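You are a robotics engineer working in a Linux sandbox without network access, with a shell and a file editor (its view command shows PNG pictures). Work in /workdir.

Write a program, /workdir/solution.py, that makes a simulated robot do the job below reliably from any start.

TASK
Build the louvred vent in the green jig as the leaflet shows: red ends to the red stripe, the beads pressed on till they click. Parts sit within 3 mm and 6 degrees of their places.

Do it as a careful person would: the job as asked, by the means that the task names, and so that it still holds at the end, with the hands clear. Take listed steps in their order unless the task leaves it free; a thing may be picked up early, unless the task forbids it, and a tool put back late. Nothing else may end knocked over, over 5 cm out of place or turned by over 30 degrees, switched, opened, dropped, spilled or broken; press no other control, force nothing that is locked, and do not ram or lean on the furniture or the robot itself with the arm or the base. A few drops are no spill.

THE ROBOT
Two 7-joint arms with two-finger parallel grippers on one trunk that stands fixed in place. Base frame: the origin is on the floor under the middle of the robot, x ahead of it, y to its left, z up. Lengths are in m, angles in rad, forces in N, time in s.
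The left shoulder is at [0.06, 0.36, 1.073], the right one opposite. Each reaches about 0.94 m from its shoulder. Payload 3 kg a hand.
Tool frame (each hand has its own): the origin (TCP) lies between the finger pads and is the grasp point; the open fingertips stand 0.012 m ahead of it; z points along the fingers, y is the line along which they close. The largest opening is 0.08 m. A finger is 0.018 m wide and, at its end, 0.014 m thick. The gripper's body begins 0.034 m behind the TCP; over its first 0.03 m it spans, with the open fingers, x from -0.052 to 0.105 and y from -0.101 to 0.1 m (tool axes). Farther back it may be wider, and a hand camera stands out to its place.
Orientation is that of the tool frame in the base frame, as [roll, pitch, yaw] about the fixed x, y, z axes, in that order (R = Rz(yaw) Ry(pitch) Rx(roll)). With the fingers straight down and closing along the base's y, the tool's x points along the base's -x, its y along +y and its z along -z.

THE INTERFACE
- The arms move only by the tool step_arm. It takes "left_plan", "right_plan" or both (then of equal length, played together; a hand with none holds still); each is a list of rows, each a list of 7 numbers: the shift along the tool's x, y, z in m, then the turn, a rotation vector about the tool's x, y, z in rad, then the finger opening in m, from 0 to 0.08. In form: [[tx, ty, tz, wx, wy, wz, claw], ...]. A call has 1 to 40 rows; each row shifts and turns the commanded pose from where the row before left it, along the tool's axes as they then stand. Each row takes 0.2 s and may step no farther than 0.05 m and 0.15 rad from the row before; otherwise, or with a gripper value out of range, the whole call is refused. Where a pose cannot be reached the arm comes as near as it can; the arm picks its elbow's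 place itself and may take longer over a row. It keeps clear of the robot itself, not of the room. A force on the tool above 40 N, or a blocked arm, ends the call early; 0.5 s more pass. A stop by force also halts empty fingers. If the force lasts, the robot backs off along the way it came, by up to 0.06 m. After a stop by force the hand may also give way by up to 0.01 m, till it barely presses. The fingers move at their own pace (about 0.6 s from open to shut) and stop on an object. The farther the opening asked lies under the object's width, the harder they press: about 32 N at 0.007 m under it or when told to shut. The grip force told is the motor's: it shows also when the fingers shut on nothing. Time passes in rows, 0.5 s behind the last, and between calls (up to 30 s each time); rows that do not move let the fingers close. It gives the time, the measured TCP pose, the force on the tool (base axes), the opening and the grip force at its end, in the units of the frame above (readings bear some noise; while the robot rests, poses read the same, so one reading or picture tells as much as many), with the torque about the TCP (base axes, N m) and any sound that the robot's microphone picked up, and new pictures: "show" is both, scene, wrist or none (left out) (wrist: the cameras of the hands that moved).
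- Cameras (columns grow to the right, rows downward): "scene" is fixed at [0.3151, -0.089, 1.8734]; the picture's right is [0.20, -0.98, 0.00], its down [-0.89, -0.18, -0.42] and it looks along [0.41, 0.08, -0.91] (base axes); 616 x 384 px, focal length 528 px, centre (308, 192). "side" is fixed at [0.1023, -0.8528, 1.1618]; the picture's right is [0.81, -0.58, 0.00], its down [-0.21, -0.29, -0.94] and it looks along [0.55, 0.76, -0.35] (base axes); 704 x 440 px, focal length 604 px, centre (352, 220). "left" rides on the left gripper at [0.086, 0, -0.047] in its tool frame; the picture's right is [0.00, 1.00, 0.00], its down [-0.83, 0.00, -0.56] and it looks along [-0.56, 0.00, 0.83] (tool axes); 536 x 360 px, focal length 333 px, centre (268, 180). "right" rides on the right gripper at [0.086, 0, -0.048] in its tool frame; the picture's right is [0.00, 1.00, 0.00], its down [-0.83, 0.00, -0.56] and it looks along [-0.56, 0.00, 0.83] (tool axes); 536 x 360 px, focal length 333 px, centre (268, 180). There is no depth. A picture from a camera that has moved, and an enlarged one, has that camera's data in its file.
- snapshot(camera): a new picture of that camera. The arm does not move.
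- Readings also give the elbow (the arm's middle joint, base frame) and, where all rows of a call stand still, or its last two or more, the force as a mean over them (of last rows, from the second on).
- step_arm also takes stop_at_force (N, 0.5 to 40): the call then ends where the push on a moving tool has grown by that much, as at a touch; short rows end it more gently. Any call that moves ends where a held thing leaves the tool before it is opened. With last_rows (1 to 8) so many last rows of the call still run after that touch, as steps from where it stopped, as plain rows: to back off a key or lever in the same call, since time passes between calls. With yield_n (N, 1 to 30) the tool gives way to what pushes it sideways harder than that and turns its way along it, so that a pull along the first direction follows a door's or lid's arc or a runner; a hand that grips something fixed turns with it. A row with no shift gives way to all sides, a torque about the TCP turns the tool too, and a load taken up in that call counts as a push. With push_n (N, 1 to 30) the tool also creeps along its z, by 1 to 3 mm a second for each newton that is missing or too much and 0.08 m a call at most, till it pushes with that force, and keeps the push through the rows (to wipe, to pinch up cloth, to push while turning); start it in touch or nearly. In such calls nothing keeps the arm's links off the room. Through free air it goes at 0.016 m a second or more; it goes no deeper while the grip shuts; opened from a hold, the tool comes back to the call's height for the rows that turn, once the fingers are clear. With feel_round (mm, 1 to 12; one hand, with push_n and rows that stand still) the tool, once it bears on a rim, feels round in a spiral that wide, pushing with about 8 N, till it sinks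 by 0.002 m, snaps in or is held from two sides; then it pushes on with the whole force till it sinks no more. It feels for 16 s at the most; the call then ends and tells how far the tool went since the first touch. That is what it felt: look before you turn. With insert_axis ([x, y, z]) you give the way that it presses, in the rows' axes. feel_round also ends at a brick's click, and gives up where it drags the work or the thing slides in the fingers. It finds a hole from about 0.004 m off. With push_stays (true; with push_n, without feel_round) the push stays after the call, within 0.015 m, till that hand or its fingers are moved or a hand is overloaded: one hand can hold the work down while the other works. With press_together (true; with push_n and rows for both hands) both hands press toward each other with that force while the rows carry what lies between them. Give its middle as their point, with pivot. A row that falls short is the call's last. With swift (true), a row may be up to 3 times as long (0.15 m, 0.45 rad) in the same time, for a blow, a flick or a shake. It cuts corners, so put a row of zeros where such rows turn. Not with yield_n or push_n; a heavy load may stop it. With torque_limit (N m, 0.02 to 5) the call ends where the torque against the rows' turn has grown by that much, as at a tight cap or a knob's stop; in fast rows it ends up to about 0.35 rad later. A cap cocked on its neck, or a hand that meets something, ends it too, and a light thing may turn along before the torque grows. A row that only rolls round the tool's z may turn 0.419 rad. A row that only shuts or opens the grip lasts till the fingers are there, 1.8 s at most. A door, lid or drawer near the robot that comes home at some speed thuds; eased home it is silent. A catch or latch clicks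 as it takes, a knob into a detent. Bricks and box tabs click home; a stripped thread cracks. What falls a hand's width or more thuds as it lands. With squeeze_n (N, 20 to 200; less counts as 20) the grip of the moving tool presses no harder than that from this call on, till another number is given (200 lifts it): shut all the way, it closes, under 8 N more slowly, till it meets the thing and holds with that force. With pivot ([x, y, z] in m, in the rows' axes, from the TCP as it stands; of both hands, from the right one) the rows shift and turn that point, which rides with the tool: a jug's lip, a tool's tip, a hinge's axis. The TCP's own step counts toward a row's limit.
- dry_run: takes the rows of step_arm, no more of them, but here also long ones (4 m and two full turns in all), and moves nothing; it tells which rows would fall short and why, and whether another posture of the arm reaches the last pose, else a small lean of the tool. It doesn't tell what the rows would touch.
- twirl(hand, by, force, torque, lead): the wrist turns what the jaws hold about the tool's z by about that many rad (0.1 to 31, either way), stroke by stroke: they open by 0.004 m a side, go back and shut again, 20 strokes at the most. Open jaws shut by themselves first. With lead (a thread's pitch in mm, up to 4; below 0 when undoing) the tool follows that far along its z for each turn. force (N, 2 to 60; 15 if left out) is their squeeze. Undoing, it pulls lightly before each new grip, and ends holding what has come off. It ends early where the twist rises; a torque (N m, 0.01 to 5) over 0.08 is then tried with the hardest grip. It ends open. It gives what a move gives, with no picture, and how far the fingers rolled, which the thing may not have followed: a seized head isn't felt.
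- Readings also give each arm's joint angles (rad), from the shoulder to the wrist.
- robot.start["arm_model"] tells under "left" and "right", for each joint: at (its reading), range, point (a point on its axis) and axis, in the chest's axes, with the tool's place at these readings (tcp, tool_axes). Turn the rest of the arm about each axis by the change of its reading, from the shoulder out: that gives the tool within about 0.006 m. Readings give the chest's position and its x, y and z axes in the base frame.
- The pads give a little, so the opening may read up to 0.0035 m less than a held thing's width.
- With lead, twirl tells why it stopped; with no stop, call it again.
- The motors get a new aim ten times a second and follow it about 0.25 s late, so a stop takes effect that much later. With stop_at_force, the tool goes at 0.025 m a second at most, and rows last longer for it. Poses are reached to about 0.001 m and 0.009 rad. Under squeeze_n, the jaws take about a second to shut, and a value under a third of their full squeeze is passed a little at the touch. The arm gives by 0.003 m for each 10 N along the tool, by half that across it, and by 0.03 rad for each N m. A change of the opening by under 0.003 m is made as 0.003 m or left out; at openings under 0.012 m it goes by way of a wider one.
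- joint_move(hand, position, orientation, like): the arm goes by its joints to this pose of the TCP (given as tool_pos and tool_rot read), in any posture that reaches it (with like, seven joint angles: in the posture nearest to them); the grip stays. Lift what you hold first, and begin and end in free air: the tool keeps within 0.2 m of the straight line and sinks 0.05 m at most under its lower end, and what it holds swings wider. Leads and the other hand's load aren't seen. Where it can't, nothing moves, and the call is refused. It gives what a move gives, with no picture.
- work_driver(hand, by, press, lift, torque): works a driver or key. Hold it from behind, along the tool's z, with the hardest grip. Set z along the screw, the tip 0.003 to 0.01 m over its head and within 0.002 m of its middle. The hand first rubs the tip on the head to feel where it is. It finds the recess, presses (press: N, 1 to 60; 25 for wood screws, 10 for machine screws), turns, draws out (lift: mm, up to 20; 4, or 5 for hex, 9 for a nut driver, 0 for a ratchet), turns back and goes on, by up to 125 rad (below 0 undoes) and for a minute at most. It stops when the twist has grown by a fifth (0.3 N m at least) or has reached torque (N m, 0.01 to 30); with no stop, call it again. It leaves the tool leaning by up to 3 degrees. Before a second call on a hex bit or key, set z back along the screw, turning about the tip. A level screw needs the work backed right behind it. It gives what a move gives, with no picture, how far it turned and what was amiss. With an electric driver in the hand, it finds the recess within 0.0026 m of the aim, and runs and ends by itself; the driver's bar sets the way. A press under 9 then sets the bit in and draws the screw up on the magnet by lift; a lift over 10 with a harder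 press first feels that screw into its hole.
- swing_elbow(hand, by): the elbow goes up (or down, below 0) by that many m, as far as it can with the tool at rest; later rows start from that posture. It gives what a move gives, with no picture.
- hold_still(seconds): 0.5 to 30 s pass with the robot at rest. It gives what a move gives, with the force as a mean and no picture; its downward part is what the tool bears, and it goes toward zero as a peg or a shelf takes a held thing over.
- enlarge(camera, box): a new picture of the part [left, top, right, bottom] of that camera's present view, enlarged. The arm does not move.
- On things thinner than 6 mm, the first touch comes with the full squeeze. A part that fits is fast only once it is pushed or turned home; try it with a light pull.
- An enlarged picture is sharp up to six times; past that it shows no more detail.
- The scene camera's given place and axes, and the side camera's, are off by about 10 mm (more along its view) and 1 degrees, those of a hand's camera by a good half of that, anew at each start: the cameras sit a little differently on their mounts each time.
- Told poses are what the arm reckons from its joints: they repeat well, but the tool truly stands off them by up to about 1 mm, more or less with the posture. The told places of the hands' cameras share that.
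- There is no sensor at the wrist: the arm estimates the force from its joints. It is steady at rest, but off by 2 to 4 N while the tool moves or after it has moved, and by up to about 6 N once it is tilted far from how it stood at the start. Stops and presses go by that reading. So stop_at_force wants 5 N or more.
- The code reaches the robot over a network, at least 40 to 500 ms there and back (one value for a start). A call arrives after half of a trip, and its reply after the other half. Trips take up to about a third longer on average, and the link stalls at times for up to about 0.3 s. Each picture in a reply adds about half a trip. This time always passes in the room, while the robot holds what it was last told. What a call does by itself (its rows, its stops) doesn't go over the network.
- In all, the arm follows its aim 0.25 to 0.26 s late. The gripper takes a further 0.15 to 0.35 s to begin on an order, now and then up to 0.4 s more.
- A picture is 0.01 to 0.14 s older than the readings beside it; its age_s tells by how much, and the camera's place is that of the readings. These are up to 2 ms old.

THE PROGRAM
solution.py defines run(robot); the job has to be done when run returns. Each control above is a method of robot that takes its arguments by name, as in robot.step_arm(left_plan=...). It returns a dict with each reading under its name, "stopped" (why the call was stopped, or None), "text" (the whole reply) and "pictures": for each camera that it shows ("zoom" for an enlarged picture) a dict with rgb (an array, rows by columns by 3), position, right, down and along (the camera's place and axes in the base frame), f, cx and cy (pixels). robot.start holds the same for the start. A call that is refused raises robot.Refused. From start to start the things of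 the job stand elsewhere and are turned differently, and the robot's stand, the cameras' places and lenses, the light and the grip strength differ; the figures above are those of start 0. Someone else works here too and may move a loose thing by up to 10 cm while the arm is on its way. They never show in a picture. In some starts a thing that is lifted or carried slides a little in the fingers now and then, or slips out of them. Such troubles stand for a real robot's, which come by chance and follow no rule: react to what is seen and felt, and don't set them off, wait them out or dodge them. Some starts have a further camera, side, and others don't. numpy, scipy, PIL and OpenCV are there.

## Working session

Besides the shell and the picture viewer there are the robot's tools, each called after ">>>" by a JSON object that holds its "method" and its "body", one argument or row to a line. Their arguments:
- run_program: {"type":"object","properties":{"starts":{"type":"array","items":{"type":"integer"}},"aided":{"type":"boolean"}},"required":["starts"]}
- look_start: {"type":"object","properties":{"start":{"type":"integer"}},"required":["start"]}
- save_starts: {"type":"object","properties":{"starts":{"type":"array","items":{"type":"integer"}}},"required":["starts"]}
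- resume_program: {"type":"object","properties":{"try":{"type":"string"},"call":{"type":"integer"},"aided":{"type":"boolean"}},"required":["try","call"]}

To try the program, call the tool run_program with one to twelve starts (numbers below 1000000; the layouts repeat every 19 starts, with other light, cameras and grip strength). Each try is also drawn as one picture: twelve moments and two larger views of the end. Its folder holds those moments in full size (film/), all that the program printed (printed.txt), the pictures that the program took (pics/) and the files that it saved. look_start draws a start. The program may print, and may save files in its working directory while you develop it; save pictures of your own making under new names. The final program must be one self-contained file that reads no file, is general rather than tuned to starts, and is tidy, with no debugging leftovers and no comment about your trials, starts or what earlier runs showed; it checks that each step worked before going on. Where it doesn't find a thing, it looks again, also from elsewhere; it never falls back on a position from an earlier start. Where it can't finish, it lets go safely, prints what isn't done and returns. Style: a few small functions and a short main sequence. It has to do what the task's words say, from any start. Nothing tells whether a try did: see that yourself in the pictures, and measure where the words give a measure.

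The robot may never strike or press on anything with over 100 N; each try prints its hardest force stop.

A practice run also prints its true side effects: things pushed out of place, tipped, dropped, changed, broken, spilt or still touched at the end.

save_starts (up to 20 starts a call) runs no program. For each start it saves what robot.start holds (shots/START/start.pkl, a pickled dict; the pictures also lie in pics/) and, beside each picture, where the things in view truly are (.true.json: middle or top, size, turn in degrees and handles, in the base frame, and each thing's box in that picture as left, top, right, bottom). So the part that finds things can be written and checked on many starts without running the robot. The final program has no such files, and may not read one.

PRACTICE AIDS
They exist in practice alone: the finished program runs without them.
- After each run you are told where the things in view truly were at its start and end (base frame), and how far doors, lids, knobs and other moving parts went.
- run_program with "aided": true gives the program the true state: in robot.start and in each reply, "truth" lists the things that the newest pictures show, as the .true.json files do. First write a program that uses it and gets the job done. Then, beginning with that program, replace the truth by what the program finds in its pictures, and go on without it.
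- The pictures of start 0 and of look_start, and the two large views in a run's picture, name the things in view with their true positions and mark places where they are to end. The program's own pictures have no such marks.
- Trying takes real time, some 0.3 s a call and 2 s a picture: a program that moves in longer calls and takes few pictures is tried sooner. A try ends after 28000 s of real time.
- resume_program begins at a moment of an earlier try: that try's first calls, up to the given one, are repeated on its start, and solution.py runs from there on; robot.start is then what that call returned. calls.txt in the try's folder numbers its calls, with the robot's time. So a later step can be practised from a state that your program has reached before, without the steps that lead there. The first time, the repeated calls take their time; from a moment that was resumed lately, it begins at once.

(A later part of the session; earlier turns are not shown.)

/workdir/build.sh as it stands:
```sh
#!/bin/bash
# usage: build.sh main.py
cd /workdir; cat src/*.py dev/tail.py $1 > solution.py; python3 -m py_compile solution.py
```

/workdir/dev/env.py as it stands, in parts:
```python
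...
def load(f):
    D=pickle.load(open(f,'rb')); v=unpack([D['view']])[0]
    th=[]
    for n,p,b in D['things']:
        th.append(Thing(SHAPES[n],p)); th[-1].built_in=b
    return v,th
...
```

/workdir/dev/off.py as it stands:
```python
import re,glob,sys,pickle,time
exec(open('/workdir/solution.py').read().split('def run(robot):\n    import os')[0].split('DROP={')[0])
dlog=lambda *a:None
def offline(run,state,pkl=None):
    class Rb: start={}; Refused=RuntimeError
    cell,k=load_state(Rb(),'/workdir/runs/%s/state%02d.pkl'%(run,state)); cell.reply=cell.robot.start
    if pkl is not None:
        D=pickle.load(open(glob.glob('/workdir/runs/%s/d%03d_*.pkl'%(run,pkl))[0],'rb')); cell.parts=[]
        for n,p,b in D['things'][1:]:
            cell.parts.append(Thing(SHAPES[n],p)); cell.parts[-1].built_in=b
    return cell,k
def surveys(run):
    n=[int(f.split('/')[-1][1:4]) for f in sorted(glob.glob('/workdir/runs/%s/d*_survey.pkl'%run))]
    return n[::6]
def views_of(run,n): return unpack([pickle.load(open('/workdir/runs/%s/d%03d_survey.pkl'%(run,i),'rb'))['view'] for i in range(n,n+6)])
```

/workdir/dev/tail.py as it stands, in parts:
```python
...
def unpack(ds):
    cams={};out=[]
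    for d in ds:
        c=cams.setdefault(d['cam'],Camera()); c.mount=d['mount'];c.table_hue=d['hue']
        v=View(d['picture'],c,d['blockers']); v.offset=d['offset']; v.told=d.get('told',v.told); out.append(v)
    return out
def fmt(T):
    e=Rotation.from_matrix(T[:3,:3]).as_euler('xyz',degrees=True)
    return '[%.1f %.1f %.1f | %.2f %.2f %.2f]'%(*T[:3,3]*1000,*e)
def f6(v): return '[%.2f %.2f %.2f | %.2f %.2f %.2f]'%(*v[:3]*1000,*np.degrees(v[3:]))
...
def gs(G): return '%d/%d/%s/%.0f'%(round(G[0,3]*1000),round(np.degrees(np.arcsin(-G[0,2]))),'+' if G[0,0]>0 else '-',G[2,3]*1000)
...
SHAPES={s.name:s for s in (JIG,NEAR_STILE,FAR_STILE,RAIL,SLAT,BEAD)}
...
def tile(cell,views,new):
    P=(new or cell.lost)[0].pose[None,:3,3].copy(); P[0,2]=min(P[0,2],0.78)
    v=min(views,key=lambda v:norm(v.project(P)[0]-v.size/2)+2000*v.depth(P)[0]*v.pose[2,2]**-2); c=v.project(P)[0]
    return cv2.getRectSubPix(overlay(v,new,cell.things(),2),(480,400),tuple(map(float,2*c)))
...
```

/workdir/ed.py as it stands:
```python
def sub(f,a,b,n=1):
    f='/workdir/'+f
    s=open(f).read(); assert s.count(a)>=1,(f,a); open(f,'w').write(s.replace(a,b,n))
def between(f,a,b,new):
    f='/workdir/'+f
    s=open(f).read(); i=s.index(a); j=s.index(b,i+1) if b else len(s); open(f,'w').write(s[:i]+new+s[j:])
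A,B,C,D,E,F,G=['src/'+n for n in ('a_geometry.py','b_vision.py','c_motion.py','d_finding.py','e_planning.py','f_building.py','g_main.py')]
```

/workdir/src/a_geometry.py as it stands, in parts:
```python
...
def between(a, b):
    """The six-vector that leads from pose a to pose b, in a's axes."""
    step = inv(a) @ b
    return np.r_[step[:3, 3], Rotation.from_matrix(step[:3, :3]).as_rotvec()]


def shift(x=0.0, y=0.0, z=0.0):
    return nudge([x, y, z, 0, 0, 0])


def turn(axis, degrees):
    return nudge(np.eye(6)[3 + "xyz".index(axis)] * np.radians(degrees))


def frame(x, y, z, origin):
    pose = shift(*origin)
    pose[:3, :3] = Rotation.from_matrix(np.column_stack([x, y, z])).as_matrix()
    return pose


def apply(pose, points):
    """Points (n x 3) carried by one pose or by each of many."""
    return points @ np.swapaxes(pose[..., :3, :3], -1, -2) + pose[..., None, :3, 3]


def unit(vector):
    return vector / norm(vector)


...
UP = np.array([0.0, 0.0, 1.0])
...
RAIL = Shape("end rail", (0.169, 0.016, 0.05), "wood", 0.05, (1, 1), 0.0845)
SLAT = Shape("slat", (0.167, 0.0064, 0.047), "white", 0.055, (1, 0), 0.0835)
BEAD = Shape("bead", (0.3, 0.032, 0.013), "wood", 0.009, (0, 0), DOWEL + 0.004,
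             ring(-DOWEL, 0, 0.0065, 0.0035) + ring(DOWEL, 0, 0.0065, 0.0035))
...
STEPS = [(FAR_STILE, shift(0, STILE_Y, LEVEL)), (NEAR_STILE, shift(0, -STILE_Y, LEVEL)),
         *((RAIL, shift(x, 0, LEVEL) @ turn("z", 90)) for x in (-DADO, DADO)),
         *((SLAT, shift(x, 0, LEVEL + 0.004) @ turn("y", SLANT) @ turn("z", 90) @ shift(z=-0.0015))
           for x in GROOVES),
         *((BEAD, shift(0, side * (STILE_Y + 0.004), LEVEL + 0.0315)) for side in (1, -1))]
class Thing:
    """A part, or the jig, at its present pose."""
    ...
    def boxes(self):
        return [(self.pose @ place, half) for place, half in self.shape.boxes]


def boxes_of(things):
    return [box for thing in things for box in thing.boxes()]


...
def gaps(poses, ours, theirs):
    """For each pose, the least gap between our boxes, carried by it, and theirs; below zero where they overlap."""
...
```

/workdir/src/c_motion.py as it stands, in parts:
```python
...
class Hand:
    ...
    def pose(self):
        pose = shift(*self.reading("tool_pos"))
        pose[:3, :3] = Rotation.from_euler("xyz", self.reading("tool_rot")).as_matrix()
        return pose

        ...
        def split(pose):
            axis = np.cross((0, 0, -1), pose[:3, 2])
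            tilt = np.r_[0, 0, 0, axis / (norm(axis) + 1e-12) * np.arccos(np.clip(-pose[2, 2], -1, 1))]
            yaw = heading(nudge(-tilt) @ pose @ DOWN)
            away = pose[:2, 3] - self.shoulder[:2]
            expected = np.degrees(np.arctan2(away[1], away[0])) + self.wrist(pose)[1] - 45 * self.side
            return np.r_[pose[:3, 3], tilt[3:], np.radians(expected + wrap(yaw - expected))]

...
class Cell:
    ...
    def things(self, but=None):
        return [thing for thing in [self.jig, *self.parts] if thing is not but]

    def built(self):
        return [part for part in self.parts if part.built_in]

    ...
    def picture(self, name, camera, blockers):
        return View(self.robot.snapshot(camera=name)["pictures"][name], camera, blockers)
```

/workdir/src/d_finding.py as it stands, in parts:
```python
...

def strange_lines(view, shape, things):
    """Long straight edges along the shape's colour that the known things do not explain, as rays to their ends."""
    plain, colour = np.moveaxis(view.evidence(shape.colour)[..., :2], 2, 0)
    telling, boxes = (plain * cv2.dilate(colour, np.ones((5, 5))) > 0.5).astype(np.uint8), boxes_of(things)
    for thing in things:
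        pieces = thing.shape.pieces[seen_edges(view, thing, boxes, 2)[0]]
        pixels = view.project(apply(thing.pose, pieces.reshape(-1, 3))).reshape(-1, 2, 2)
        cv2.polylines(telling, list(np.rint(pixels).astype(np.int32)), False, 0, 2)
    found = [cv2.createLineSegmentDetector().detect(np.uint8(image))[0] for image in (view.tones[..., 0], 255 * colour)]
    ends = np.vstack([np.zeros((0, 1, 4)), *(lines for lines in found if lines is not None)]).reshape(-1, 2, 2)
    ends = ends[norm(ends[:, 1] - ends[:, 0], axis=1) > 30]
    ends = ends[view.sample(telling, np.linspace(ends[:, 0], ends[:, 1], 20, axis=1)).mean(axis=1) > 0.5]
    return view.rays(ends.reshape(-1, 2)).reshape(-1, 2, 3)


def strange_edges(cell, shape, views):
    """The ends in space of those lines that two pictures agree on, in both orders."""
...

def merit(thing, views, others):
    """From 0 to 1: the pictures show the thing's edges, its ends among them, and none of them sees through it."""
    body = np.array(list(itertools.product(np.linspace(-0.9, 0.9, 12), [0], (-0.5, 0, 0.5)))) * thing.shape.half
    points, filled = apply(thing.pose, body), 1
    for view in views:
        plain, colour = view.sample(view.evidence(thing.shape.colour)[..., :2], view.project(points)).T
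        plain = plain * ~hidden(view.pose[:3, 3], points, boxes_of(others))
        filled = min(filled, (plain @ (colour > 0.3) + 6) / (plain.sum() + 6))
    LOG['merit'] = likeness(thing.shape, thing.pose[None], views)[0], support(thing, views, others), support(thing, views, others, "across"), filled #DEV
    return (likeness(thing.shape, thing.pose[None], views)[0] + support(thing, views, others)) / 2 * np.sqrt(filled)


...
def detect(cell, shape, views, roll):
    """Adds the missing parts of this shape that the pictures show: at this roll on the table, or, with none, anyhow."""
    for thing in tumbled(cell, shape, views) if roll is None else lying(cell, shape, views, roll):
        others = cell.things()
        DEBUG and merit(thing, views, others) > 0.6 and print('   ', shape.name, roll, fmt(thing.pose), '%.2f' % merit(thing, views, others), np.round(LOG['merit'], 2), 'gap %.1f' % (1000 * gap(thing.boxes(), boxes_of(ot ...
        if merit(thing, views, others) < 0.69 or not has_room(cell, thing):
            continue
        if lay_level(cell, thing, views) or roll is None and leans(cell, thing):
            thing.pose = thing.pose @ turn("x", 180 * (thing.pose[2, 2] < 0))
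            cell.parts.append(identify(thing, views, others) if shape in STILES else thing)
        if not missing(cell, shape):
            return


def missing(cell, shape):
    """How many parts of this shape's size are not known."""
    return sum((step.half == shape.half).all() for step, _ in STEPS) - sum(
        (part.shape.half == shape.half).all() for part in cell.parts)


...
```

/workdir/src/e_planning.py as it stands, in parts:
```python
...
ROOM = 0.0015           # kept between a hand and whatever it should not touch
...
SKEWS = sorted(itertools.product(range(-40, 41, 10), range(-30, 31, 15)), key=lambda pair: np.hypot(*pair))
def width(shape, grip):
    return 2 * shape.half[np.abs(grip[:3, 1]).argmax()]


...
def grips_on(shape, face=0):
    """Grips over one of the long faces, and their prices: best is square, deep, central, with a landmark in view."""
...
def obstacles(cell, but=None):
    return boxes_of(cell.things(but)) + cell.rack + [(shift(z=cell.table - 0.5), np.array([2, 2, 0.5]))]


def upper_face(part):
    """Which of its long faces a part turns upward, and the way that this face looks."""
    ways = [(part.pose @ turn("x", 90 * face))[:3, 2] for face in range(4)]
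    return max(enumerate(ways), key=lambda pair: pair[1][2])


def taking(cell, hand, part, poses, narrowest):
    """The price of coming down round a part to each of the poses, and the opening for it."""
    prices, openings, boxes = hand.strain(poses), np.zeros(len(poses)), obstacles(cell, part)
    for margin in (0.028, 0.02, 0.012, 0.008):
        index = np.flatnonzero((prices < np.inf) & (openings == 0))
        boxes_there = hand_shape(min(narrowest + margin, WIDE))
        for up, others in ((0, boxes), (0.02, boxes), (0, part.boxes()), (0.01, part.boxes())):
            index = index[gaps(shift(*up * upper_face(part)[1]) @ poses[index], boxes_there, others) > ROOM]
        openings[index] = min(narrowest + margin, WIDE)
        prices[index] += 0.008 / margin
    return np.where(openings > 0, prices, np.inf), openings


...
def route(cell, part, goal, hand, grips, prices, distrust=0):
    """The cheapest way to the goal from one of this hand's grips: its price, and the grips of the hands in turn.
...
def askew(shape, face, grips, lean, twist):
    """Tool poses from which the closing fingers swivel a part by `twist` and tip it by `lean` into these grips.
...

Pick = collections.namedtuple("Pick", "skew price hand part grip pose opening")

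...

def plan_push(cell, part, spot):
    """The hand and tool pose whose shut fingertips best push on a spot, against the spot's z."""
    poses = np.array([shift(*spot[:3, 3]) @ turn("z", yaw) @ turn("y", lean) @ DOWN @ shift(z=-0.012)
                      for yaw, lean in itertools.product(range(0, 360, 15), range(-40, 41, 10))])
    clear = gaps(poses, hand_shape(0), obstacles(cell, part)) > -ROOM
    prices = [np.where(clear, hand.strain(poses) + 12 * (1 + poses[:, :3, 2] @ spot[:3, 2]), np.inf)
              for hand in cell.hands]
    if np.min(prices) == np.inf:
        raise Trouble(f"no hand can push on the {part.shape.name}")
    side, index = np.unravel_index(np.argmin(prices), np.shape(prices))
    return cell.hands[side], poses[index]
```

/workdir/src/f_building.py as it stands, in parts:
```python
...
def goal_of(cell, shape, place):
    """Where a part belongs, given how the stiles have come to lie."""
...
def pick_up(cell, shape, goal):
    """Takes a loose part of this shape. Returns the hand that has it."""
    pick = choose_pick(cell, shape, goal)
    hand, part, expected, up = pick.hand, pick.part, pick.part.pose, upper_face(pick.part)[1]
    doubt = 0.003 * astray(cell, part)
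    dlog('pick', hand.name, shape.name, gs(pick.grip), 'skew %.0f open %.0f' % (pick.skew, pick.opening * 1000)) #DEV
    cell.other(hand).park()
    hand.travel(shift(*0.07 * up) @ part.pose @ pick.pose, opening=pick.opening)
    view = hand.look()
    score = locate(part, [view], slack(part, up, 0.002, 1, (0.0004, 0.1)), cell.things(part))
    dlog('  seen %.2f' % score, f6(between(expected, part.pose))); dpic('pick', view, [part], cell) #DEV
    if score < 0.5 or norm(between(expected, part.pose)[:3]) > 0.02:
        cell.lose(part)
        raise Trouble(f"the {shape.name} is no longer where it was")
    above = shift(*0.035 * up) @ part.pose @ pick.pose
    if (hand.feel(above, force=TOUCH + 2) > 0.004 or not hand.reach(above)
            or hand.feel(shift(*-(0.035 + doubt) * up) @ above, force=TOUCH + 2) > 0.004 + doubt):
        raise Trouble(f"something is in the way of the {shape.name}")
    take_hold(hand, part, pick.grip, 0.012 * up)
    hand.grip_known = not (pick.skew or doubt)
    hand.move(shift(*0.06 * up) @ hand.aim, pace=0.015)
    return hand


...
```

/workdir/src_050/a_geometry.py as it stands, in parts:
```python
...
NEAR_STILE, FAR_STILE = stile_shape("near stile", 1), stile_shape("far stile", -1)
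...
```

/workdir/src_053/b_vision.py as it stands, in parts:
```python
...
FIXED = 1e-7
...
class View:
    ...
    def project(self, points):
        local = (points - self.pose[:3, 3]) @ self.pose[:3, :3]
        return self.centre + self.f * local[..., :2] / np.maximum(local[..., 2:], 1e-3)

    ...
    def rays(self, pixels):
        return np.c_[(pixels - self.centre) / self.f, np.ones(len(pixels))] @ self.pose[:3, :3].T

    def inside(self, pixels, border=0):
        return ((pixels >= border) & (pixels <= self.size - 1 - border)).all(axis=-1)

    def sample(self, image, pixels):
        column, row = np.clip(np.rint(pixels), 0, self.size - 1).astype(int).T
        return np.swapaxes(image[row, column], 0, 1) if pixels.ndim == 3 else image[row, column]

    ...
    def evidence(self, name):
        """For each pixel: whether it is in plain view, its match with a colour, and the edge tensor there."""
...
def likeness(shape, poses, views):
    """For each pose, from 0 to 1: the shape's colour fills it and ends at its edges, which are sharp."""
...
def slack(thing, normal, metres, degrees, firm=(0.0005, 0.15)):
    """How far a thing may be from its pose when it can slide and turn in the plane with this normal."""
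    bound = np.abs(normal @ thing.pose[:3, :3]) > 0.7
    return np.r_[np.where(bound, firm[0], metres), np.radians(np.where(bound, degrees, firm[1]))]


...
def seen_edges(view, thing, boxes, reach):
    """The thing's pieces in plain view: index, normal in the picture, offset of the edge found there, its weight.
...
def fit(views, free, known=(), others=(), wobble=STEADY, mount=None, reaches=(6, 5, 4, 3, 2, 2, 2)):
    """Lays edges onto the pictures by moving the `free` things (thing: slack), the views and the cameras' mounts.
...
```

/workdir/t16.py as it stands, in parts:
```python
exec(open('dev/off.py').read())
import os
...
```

View /workdir/t_a.png

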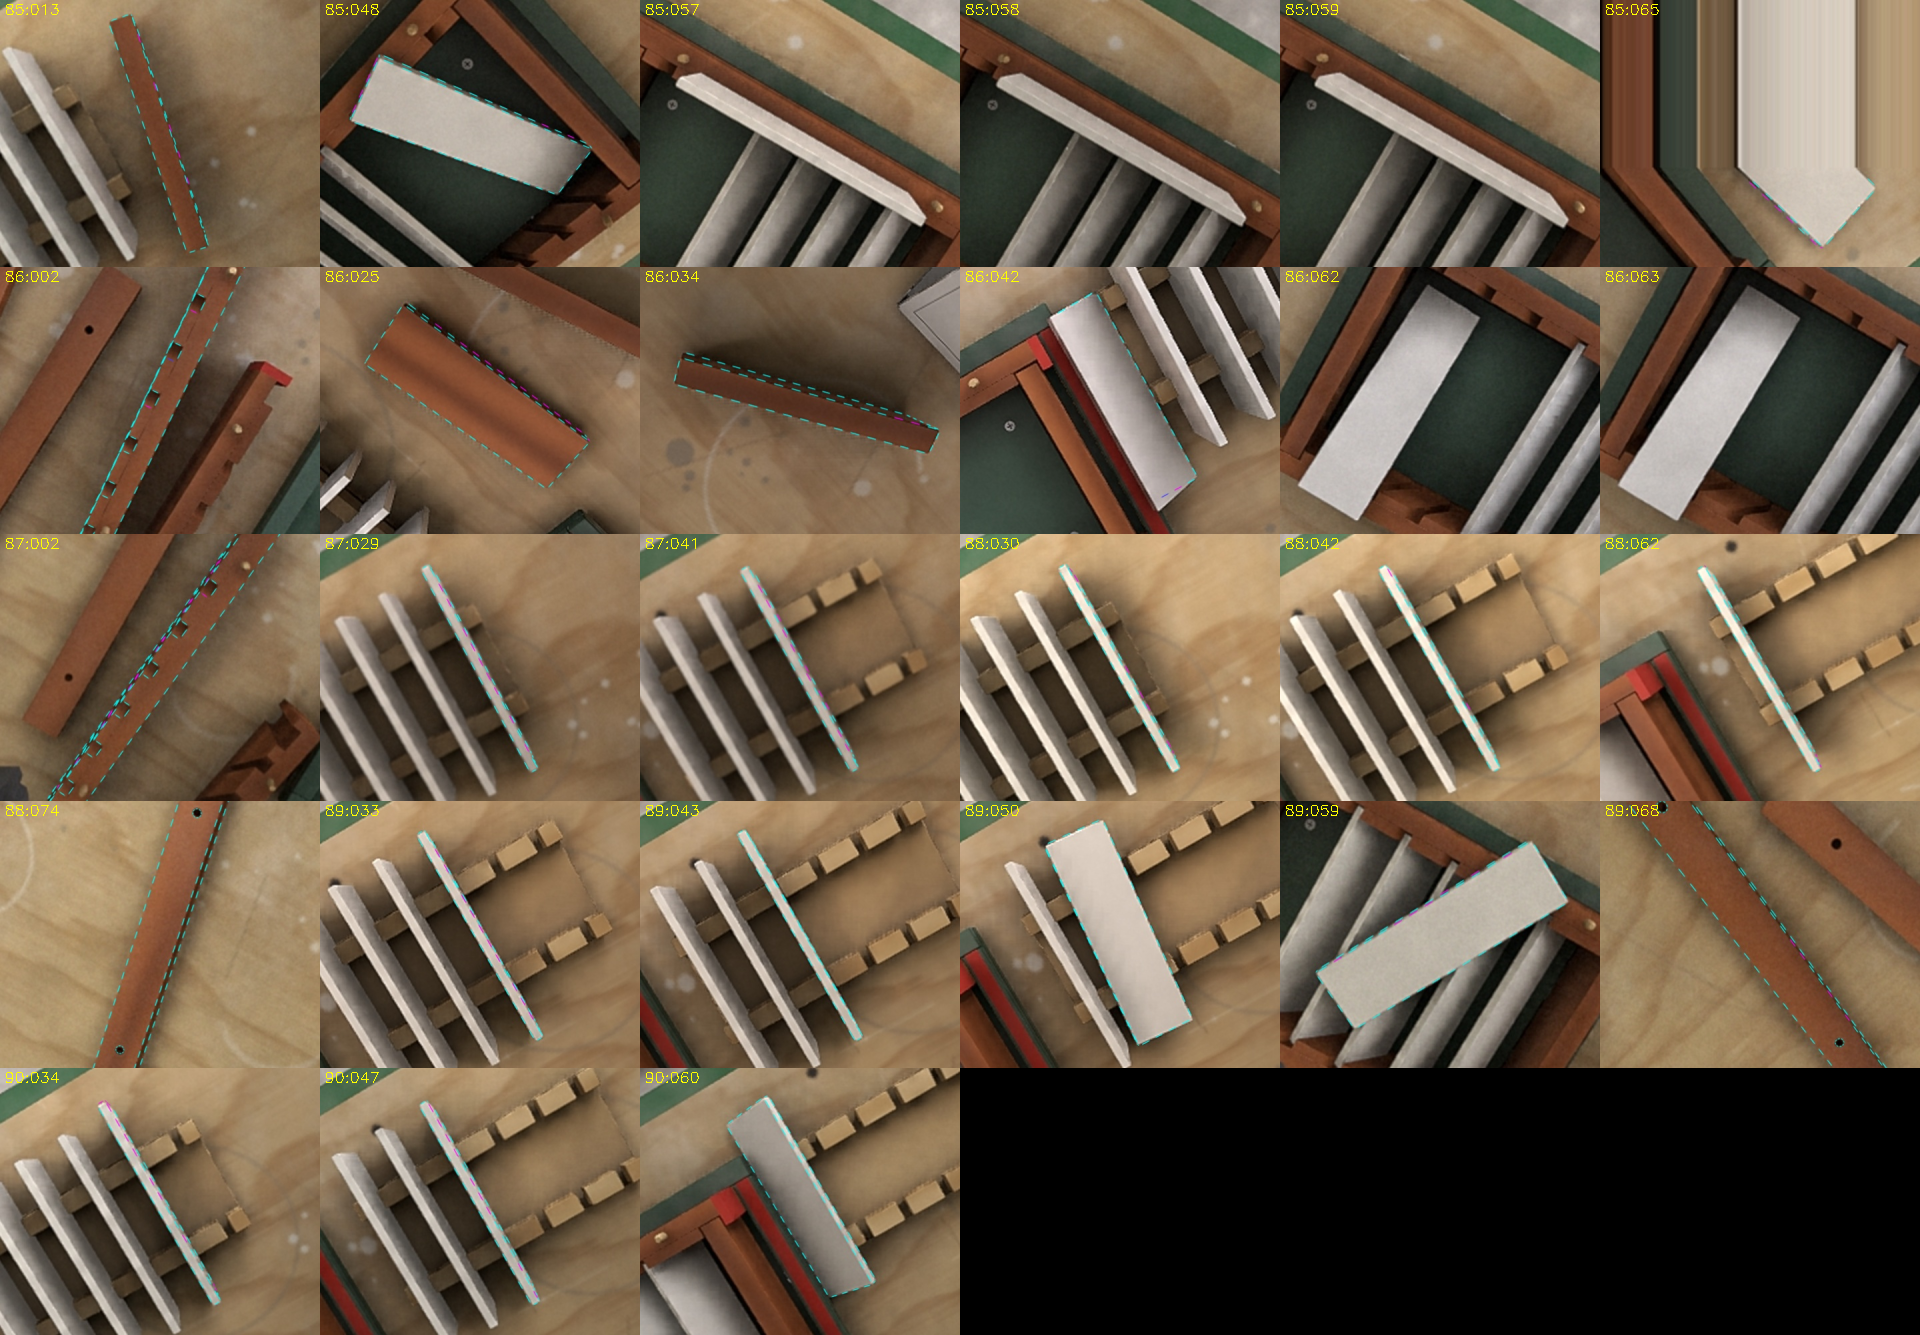

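```bash
cd /workdir; cat >> dev/off.py <<'E'
def stock_cell(run,n):
    D=pickle.load(open('/workdir/runs/%s/d%03d_stock.pkl'%(run,n),'rb')); cell,_=offline(run,0)
    cell.parts=[]; cell.rack=D['rack']; cell.area=D['area']
    for nm,p,b in D['parts']: cell.parts.append(Thing(SHAPES[nm],p)); cell.parts[-1].built_in=b
    cell.lost=[Thing(SHAPES[nm],p) for nm,p in D['lost']]
    return cell,unpack(D['views'])
def find_all(cell,views):
    old=list(cell.parts)
    for roll,sh in itertools.product((None,0,90),(NEAR_STILE,BEAD,RAIL,SLAT)):
        if missing(cell,sh): detect(cell,sh,views,roll)
    return [p for p in cell.parts if p not in old]
def stocks(spec):
    out=[]
    for s in spec.split(','):
        if ':' in s: r,n=s.split(':'); out.append((glob.glob('/workdir/runs/%s'%r.replace('_','_start'))[0].split('/')[-1],int(n)))
        else:
            for d in sorted(glob.glob('/workdir/runs/%s*'%s)):
                last=-9
                for f in sorted(glob.glob(d+'/d*_stock.pkl')):
                    n=int(f.split('/')[-1][1:4])
                    if n>last+2: out.append((d.split('/')[-1],n))
                    last=n
    return out
E
cat > t17.py <<'E'
exec(open('dev/off.py').read())
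DEBUG=len(sys.argv)>2; tiles=[]
for run,n in stocks(sys.argv[1]):
    cell,views=stock_cell(run,n); t=time.time(); new=find_all(cell,views)
    print(run,n,'miss',12-len(cell.parts),[(p.shape.name,fmt(p.pose),'%.2f'%merit(p,views,cell.things(p))) for p in new],'%.0fs'%(time.time()-t),flush=True)
    im=cv2.resize(tile(cell,views,new),(320,267),interpolation=cv2.INTER_AREA); cv2.putText(im,'%s:%d'%(run.split('start')[1],n),(4,14),0,0.5,(255,255,0),1); tiles.append(im)
while len(tiles)%6: tiles.append(0*tiles[0])
cv2.imwrite('t_a.png',np.vstack([np.hstack(tiles[i:i+6]) for i in range(0,len(tiles),6)])[...,::-1])
E
sed -i 's/merit(thing, views, others) > 0.6 and print/merit(thing, views, others) > 0.5 and print/' src/d_finding.py; ./build.sh dev/m_drop.py; python3 t17.py 054_85:57,054_86:42,054_86:62 d | cut -c1-170 | awk '{c[$1$2]++; if (c[$1$2]<6 || $0 ~ /miss/) print; if ($0 ~ /miss/) delete c}'
```

```text
    slat None [622.4 -3.2 791.1 | -9.96 0.83 90.58] 0.50 [0.6  0.4  0.38 1.  ] gap -12.4
    slat 0 [929.0 -16.0 749.4 | -0.07 -0.00 93.67] 0.58 [0.64 0.51 0.39 1.  ] gap 93.6
    slat 0 [924.5 78.2 746.7 | 0.00 0.04 94.19] 0.54 [0.66 0.42 0.29 1.  ] gap 88.6
    slat 90 [524.0 -724.2 721.5 | 89.95 0.20 -179.85] 0.54 [0.64 0.45 0.75 1.  ] gap 59.8
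    slat 90 [715.7 -721.3 725.6 | 90.00 -0.03 0.26] 0.56 [0.61 0.51 0.57 1.  ] gap 122.7
    slat 90 [946.1 81.1 723.1 | 89.78 -0.12 93.95] 0.59 [0.71 0.46 0.51 1.  ] gap 90.2
054_start85 57 miss 1 [] 17s
    slat None [683.1 137.7 741.8 | -46.75 -0.34 -179.60] 0.57 [0.67 0.48 0.37 0.98] gap 12.3
    slat 0 [1032.1 90.5 751.5 | 0.06 -0.02 95.15] 0.61 [0.69 0.56 0.38 0.97] gap 195.4
    slat 0 [1023.1 188.1 751.6 | 0.03 -0.00 95.40] 0.60 [0.67 0.53 0.21 1.  ] gap 186.2
    slat 0 [1099.5 275.2 746.0 | 0.01 -0.00 4.67] 0.65 [0.69 0.62 0.68 1.  ] gap 190.1
    slat 90 [1100.9 255.7 725.5 | 90.00 -0.00 4.80] 0.57 [0.68 0.48 0.35 0.95] gap 189.9
    slat 90 [527.9 -771.6 724.7 | 90.00 0.00 0.00] 0.55 [0.6  0.51 0.78 1.  ] gap 213.1
    slat 90 [686.8 133.4 725.0 | 89.96 -0.03 0.14] 0.70 [0.61 0.79 0.53 1.  ] gap -5.7
054_start86 42 miss 0 [('slat', '[686.9 133.5 724.8 | 89.99 -0.01 0.15]', '0.70')] 17s
    slat None [688.1 -136.8 756.0 | 89.75 18.32 177.62] 0.64 [0.53 0.77 0.12 0.97] gap -11.9
    slat 0 [1037.1 95.6 744.3 | -0.01 0.03 95.00] 0.61 [0.69 0.53 0.4  1.  ] gap 200.6
    slat 0 [1022.9 187.7 751.2 | 0.05 -0.01 95.63] 0.62 [0.67 0.56 0.37 1.  ] gap 185.7
    slat 0 [1097.6 275.3 749.5 | -0.01 0.01 5.08] 0.62 [0.68 0.6  0.62 0.95] gap 188.3
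    slat 90 [1102.0 253.9 724.0 | 90.00 0.00 5.73] 0.58 [0.69 0.49 0.43 0.95] gap 190.7
    slat 90 [527.0 -772.2 724.9 | 90.00 -0.00 0.05] 0.59 [0.65 0.52 0.78 1.  ] gap 213.8
054_start86 62 miss 2 [] 24s
```

```bash
cd /workdir; cat > t18.py <<'E'
exec(open('dev/off.py').read())
(run,n),=stocks(sys.argv[1]); cell,views=stock_cell(run,n); shape=cell.lost[0].shape
P=cell.lost[0].pose[None,:3,3].copy(); P[0,2]=0.77
if len(sys.argv)>2: P[0]=eval(sys.argv[2])
T=[]
for v in views:
    c=v.project(P)[0]
    if not v.inside(c): continue
    im=v.rgb.copy(); im=np.hstack([im]); L=strange_lines(v,shape,cell.things())
    for l in L:
        px=v.project(v.pose[:3,3]+l*0.3); cv2.line(im,tuple(px[0].round().astype(int)),tuple(px[1].round().astype(int)),(255,0,255),1)
    col=(255*v.evidence(shape.colour)[...,1]).astype(np.uint8)
    T.append(np.vstack([cv2.getRectSubPix(im,(280,260),tuple(map(float,c))),cv2.getRectSubPix(np.dstack([col]*3),(280,260),tuple(map(float,c)))]))
    print(f6(between(frame(*(v.picture[k] for k in ("right","down","along","position"))),v.told)))
cv2.imwrite('t_a.png',np.hstack(T[-7:])[...,::-1])
E=strange_edges(cell,shape,views); print(len(E))
for e in sorted(E[:len(E)//2],key=lambda e:norm(e.mean(0)-P[0]))[:14]: print((e*1000).round().ravel())
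E
python3 t18.py 054_85:57; cp t_a.png t_b.png;  python3 t18.py 054_86:62; python3 -c "
import cv2,numpy as np
a,b=cv2.imread('t_b.png'),cv2.imread('t_a.png'); w=max(a.shape[1],b.shape[1])
cv2.imwrite('t_a.png',np.vstack([np.pad(x,((0,0),(0,w-x.shape[1]),(0,0))) for x in (a,b)]))"
```

```text
[-1.11 1.86 0.60 | 0.10 0.11 -0.04]
[0.07 -0.10 0.67 | 0.04 -0.04 0.01]
[-1.44 0.95 -0.51 | 0.10 0.02 0.01]
[-0.31 -0.13 -0.41 | 0.09 -0.02 -0.02]
[0.42 0.13 0.15 | 0.11 0.00 -0.01]
[0.47 -0.07 0.39 | -0.03 0.08 0.05]
2818
[625.  79. 774. 626. -92. 773.]
[626.  79. 772. 628. -93. 771.]
[625.  79. 774. 625. -91. 775.]
[625.  79. 774. 625. -91. 775.]
[629.  80. 769. 627. -92. 773.]
[625.  79. 775. 625. -91. 775.]
[625.  79. 775. 625. -91. 775.]
[622.  84. 766. 622. -89. 766.]
[622.  84. 766. 623. -89. 766.]
[622.  84. 765. 623. -89. 766.]
[632.  80. 764. 626. -92. 773.]
[620.  79. 781. 620. -87. 782.]
[620.  79. 781. 620. -87. 781.]
[620.  79. 782. 620. -87. 782.]
[0.45 -2.05 0.56 | -0.26 -0.03 -0.16]
[0.07 -0.38 -0.02 | -0.04 -0.00 -0.03]
[0.85 -0.69 0.69 | -0.07 -0.13 -0.03]
[0.72 -0.61 -0.09 | -0.10 -0.13 -0.03]
[0.65 -0.37 -0.06 | -0.04 -0.07 0.03]
[0.23 0.48 -0.07 | 0.05 0.06 -0.01]
[-0.43 1.94 -0.41 | 0.15 0.12 0.04]
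[-0.37 -0.45 1.40 | -0.09 0.05 -0.12]
[-1.83 0.16 0.35 | 0.05 0.15 -0.13]
[-1.99 0.39 0.81 | -0.03 0.16 -0.09]
4788
[ 768. -115.  788.  645. -110.  746.]
[ 769. -115.  786.  645. -110.  745.]
[ 765. -117.  787.  646. -112.  748.]
[ 769. -115.  785.  645. -110.  745.]
[ 765. -117.  788.  646. -112.  749.]
[ 765. -117.  788.  646. -112.  749.]
[ 766. -116.  785.  646. -110.  746.]
[ 766. -116.  786.  646. -110.  745.]
[ 766. -115.  785.  646. -110.  745.]
[ 766. -115.  784.  646. -110.  745.]
[ 764. -117.  786.  647. -112.  746.]
[ 764. -117.  786.  647. -112.  746.]
[ 764. -117.  786.  647. -112.  747.]
[ 764. -116.  784.  648. -111.  745.]
```

View /workdir/t_a.png

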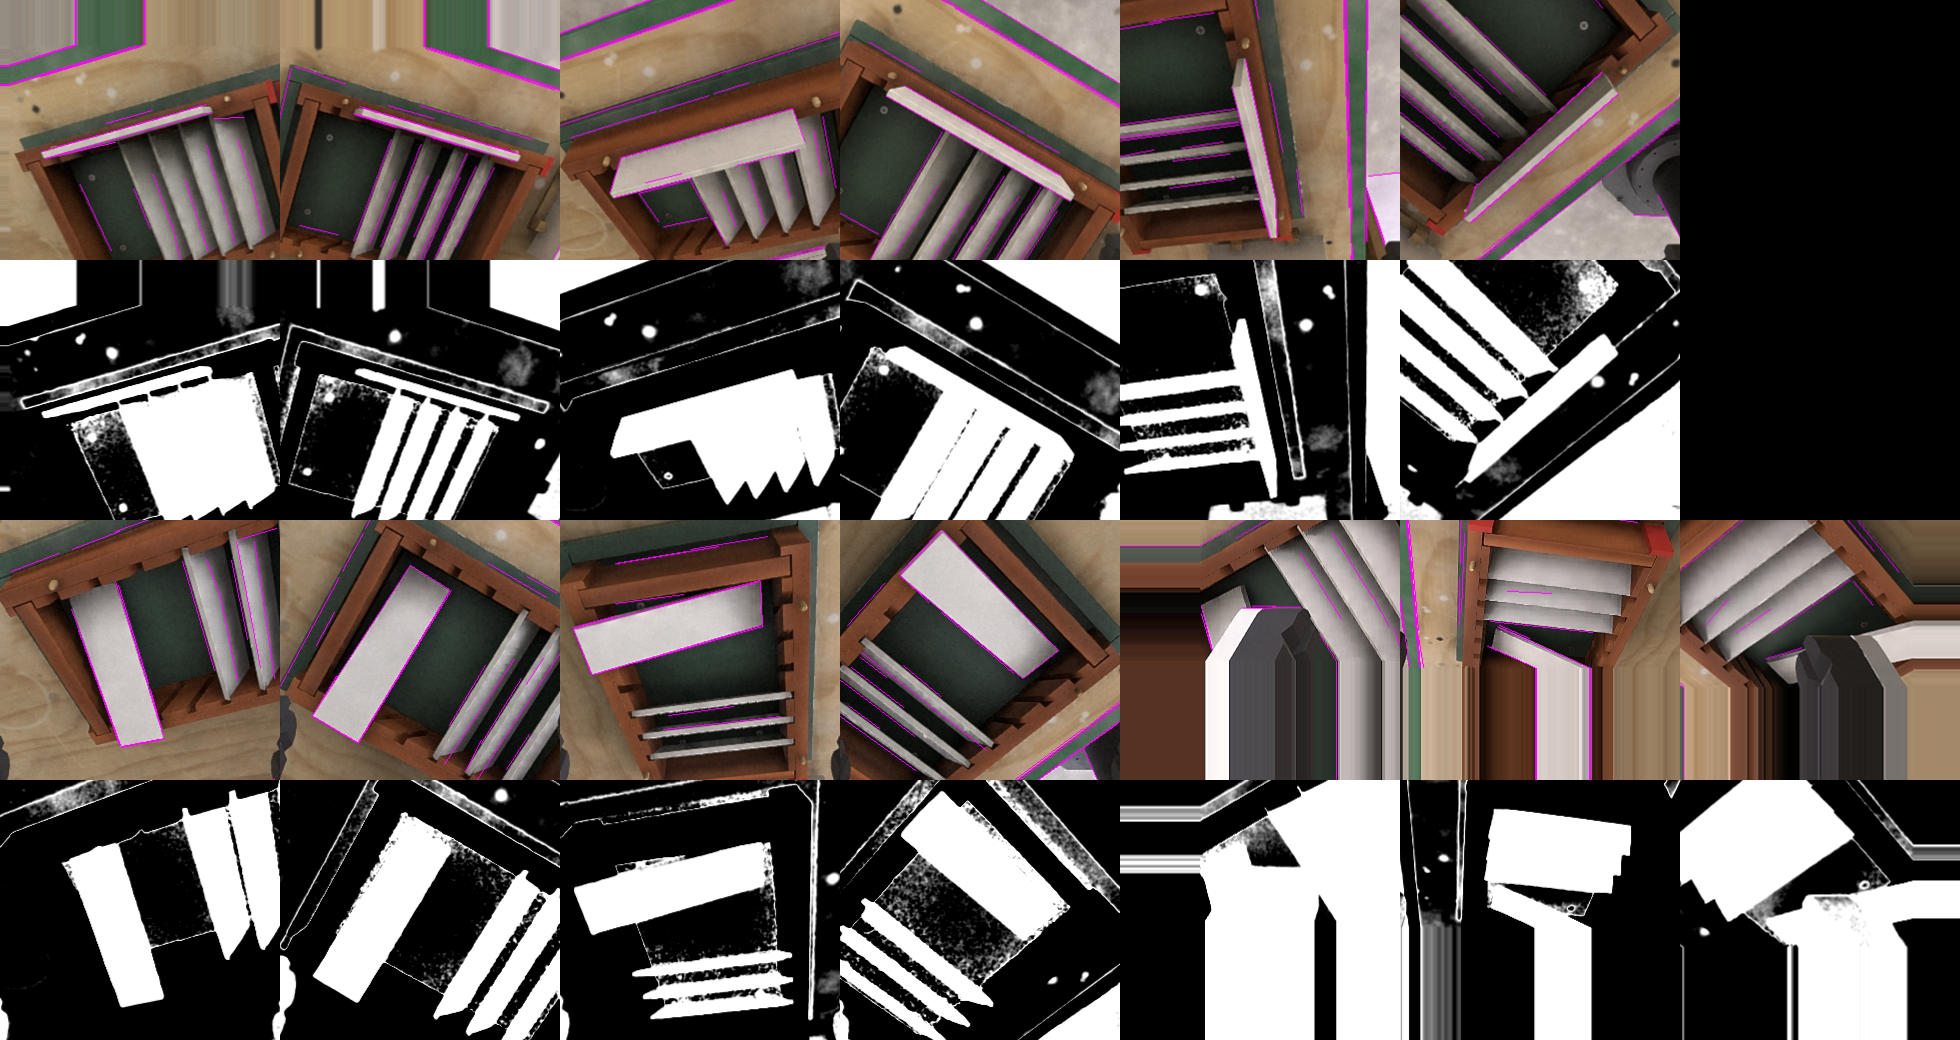

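```bash
cd /workdir; python3 - <<'E'
exec(open('ed.py').read())
between(D,'def strange_lines(','def merit(','''def traced(view, lines, thickness):
    return cv2.polylines(np.zeros(view.size[::-1], np.uint8), list(np.rint(lines).astype(np.int32)), False, 1, thickness)


def strange_lines(view, shape, things):
    """The ends of long straight edges along the shape's colour that the known things do not explain."""
    plain, colour = np.moveaxis(view.evidence(shape.colour)[..., :2], 2, 0)
    known = [apply(thing.pose, thing.shape.pieces[seen_edges(view, thing, boxes_of(things), 2)[0]]) for thing in things]
    telling = (plain * cv2.dilate(colour, np.ones((5, 5))) > 0.5) > traced(view, view.project(np.vstack(known)), 2)
    found = [cv2.createLineSegmentDetector().detect(np.uint8(image))[0] for image in (view.tones[..., 0], 255 * colour)]
    ends = np.vstack([np.zeros((0, 1, 4)), *(lines for lines in found if lines is not None)]).reshape(-1, 2, 2)
    ends = ends[norm(ends[:, 1] - ends[:, 0], axis=1) > 30]
    return ends[view.sample(telling, np.linspace(ends[:, 0], ends[:, 1], 20, axis=1)).mean(axis=1) > 0.5]


def strange_edges(cell, shape, views):
    """The ends in space of those lines that the pictures agree on best, about where parts were lost."""
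    lines, edges = {view: strange_lines(view, shape, cell.things()) for view in views}, []
    for one, other in itertools.permutations(views, 2):
        rays, planes = one.rays(lines[one]), np.cross(*np.moveaxis(other.rays(lines[other]), 1, 0))
        planes /= norm(planes, axis=1, keepdims=True)
        slants = rays @ planes.T
        line, plane = np.nonzero((np.abs(slants) > 0.2).all(axis=1))
        depths = planes[plane, None] @ (other.pose - one.pose)[:3, 3] / slants[line, :, plane]
        edges.append(one.pose[:3, 3] + depths[..., None] * rays[line])
    edges = np.vstack(edges)
    length = norm(edges[:, 1] - edges[:, 0], axis=1)
    edges = edges[(np.abs(edges[..., 2] - cell.table - 0.06) < 0.065).all(axis=1) & (length < 2.1 * shape.half[0])]
    points = np.linspace(edges[:, 0], edges[:, 1], 8, axis=1)
    votes = sum(view.sample(traced(view, lines[view], 2), view.project(points)).mean(axis=1) for view in views) - 1.5
    away = np.min([norm(edges.mean(axis=1) - part.pose[:3, 3], axis=1) for part in cell.lost], axis=0)
    scores, best = votes * norm(edges[:, 1] - edges[:, 0], axis=1) / (1 + (away / 0.2) ** 4), []
    while len(best) < 50 and scores.max(initial=0) > 0:
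        best.append(edges[scores.argmax()])
        for ends in (best[-1], best[-1][::-1]):
            scores[norm(edges - ends, axis=2).max(axis=1) < 0.006] = 0
    return best


def tumbled(cell, shape, views):
    """The likeliest things of this shape at any slant. Each guess hangs on a long edge."""
    rolls = np.array([turn("x", roll) @ shift(*shape.half * (1, side, -1))
                      for roll in range(-90, 91, 10) for side in (-1, 1)])
    poses, things = [], []
    for edge in strange_edges(cell, shape, views):
        for a, b in (edge, edge[::-1]):
            along, across = unit(b - a), unit(np.cross(UP, b - a))
            poses.append(frame(along, across, np.cross(along, across), a) @ rolls)
    poses = np.reshape(poses, (-1, 4, 4))
    scores = likeness(shape, poses, views) - (gaps(poses, shape.boxes, obstacles(cell)) < -0.012)
    while len(things) < 30 and scores.max(initial=0) > 0.4:
        things.append(Thing(shape, poses[scores.argmax()]))
        relative = inv(things[-1].pose) @ poses
        scores[(norm(relative[:, :3, 3], axis=1) < 0.008) & (np.abs(relative[:, 2, 2]) > 0.97)] = 0
        for reaches in ((6, 5, 4, 3), (4, 3, 2, 2)):
            fit(views, {things[-1]: [0.005] * 3 + [0.1] * 3}, others=cell.things(), wobble=FIXED, reaches=reaches)
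    return sorted(things, key=lambda thing: -merit(thing, views, cell.things()))


''')
sub(B,'''        return np.c_[(pixels - self.centre) / self.f, np.ones(len(pixels))] @ self.pose[:3, :3].T''','''        return (pixels - self.centre) / self.f @ self.pose[:3, :2].T + self.pose[:3, 2]''')
E
./build.sh dev/m_drop.py; cat > flt.awk <<'E'
{c[$1$2]++; if (c[$1$2]<4 && $0 !~ /\[1[0-9][0-9][0-9]\./ || $0 ~ /miss/) print; if ($0 ~ /miss/) delete c}
E
python3 t17.py 054_85:57,054_86:42,054_86:62,054_90:60 d | cut -c1-200 | awk -f flt.awk
```

```text
    slat None [623.5 -3.7 804.1 | 0.19 -0.04 -89.75] 0.88 [0.82 0.93 0.9  1.  ] gap -0.3
054_start85 57 miss 0 [('slat', '[623.5 -3.7 804.1 | 0.19 -0.04 -89.75]', '0.88')] 5s
    slat None [686.2 135.6 734.7 | -59.10 0.84 -179.39] 0.76 [0.85 0.68 0.8  1.  ] gap 0.8
054_start86 42 miss 0 [('slat', '[686.2 135.6 734.7 | -59.10 0.84 -179.39]', '0.76')] 5s
    slat None [725.1 -138.4 768.3 | 89.85 18.36 177.51] 0.89 [0.84 0.95 0.98 1.  ] gap -1.2
    slat None [725.1 -138.4 768.3 | 89.87 18.37 177.51] 0.89 [0.84 0.95 0.98 1.  ] gap -6.4
    slat None [725.1 -138.4 768.3 | -89.91 -18.33 -2.48] 0.89 [0.84 0.94 0.97 1.  ] gap -6.5
054_start86 62 miss 0 [('slat', '[725.1 -138.4 768.3 | 89.85 18.36 177.51]', '0.89'), ('slat', '[686.7 136.6 736.5 | -55.16 -0.60 179.97]', '0.74')] 8s
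    slat None [648.5 190.8 735.2 | -57.99 -0.16 0.02] 0.86 [0.82 0.94 0.89 0.95] gap 0.8
054_start90 60 miss 0 [('slat', '[648.5 190.8 735.2 | -57.99 -0.16 0.02]', '0.86')] 4s
```

```bash
cd /workdir; python3 - <<'E'
exec(open('ed.py').read())
sub(E,'''def taking(cell, hand, part, poses, narrowest):
    """The price of coming down round a part to each of the poses, and the opening for it."""''','''def taking(cell, hand, part, poses, up, narrowest):
    """The price of coming down round a part to each of the poses, and the opening for it."""''')
sub(E,'''        for up, others in ((0, boxes), (0.02, boxes), (0, part.boxes()), (0.01, part.boxes())):
            index = index[gaps(shift(*up * upper_face(part)[1]) @ poses[index], boxes_there, others) > ROOM]''','''        for height, others in ((0, boxes), (0.02, boxes), (0, part.boxes()), (0.01, part.boxes())):
            index = index[gaps(shift(*height * up) @ poses[index], boxes_there, others) > ROOM]''')
between(E,'Pick = coll','def plan_push(','''Pick = collections.namedtuple("Pick", "skew price hand part grip pose up opening")


def plan_pick(cell, part, goal=None):
    """How to take a part to its goal, or just up. One that is hard to reach is taken askew."""
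    shape, options = part.shape, []
    for (lean, twist), face in itertools.product(SKEWS, range(4)):
        skew, ups = np.hypot(lean, twist), [(part.pose @ turn("x", 90 * face + tilt))[:3, 2] for tilt in (0, lean)]
        if options and skew > options[0].skew + (20 if shape is RAIL else 5):
            break
        if ups[0][2] < 0.25 or abs(np.tan(np.radians(lean))) > shape.half[2 - face % 2] / shape.half[1 + face % 2]:
            continue
        (grips, prices), up = grips_on(shape, face), max(ups, key=lambda way: way[2])
        poses = askew(shape, face, grips, lean, twist)
        for hand in cell.hands:
            extra, openings = taking(cell, hand, part, part.pose @ poses, up, width(shape, grips[0]) + 0.0004 * skew)
            totals, able = prices + extra, extra < np.inf
            price, chain = totals.min(), [grips[totals.argmin()]]
            if goal is not None:
                price, chain = route(cell, part, goal, hand, grips[able], totals[able])
            if price < np.inf:
                index = norm(grips - chain[0], axis=(1, 2)).argmin()
                price += 2 * (skew > 0) + 0.1 * skew
                options.append(Pick(skew, price, hand, part, grips[index], poses[index], up, openings[index]))
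    return min(options, key=lambda option: option.price, default=None)


''')
sub(F,"pick.part.pose, upper_face(pick.part)[1]","pick.part.pose, pick.up")
sub(F,"slack(part, up, 0.002, 1, (0.0004, 0.1))","slack(part, upper_face(part)[1], 0.002, 1, (0.0004, 0.1))")
E
./build.sh dev/m_drop.py; cat > t19.py <<'E'
exec(open('dev/off.py').read())
for run,n in stocks(sys.argv[1]):
    cell,views=stock_cell(run,n); new=find_all(cell,views)
    k=len(cell.built()); goal=goal_of(cell,*STEPS[k])
    for p in new:
        for alone in (0,1):
            if alone: cell.parts=[q for q in cell.parts if q is p or q.built_in or q.shape is not p.shape]
            t=time.time(); pk=plan_pick(cell,p,goal) or plan_pick(cell,p)
            print(run,n,fmt(p.pose),pk and (pk.hand.name,gs(pk.grip),'skew %.0f open %.0f'%(pk.skew,pk.opening*1000),pk.up.round(2),fmt(p.pose@pk.pose)),'%.0fs'%(time.time()-t))
            if pk: break
E
python3 t19.py 054_85:57,054_86:42,054_86:62,054_90:60
```

```text
054_start85 57 [623.5 -3.7 804.1 | 0.19 -0.04 -89.75] ('right', '12/0/+/16', 'skew 0 open 34', array([-0.,  0.,  1.]), '[623.5 -16.2 819.7 | -179.81 -0.04 -89.75]') 1s
054_start86 42 [686.2 135.6 734.7 | -59.10 0.84 -179.39] None 10s
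054_start86 42 [686.2 135.6 734.7 | -59.10 0.84 -179.39] None 8s
054_start86 62 [725.1 -138.4 768.3 | 89.85 18.36 177.51] ('right', '-75/0/-/-0', 'skew 0 open 75', array([-0.31,  0.01,  0.95]), '[793.9 -141.4 798.8 | -179.85 -18.36 -2.49]') 0s
054_start86 62 [686.7 136.6 736.5 | -55.16 -0.60 179.97] None 12s
054_start86 62 [686.7 136.6 736.5 | -55.16 -0.60 179.97] None 11s
054_start90 60 [648.5 190.8 735.2 | -57.99 -0.16 0.02] ('left', '-62/-10/-/22', 'skew 30 open 26', array([-0.  ,  0.47,  0.88]), '[586.0 202.7 748.1 | -151.63 8.98 -175.25]') 3s
```

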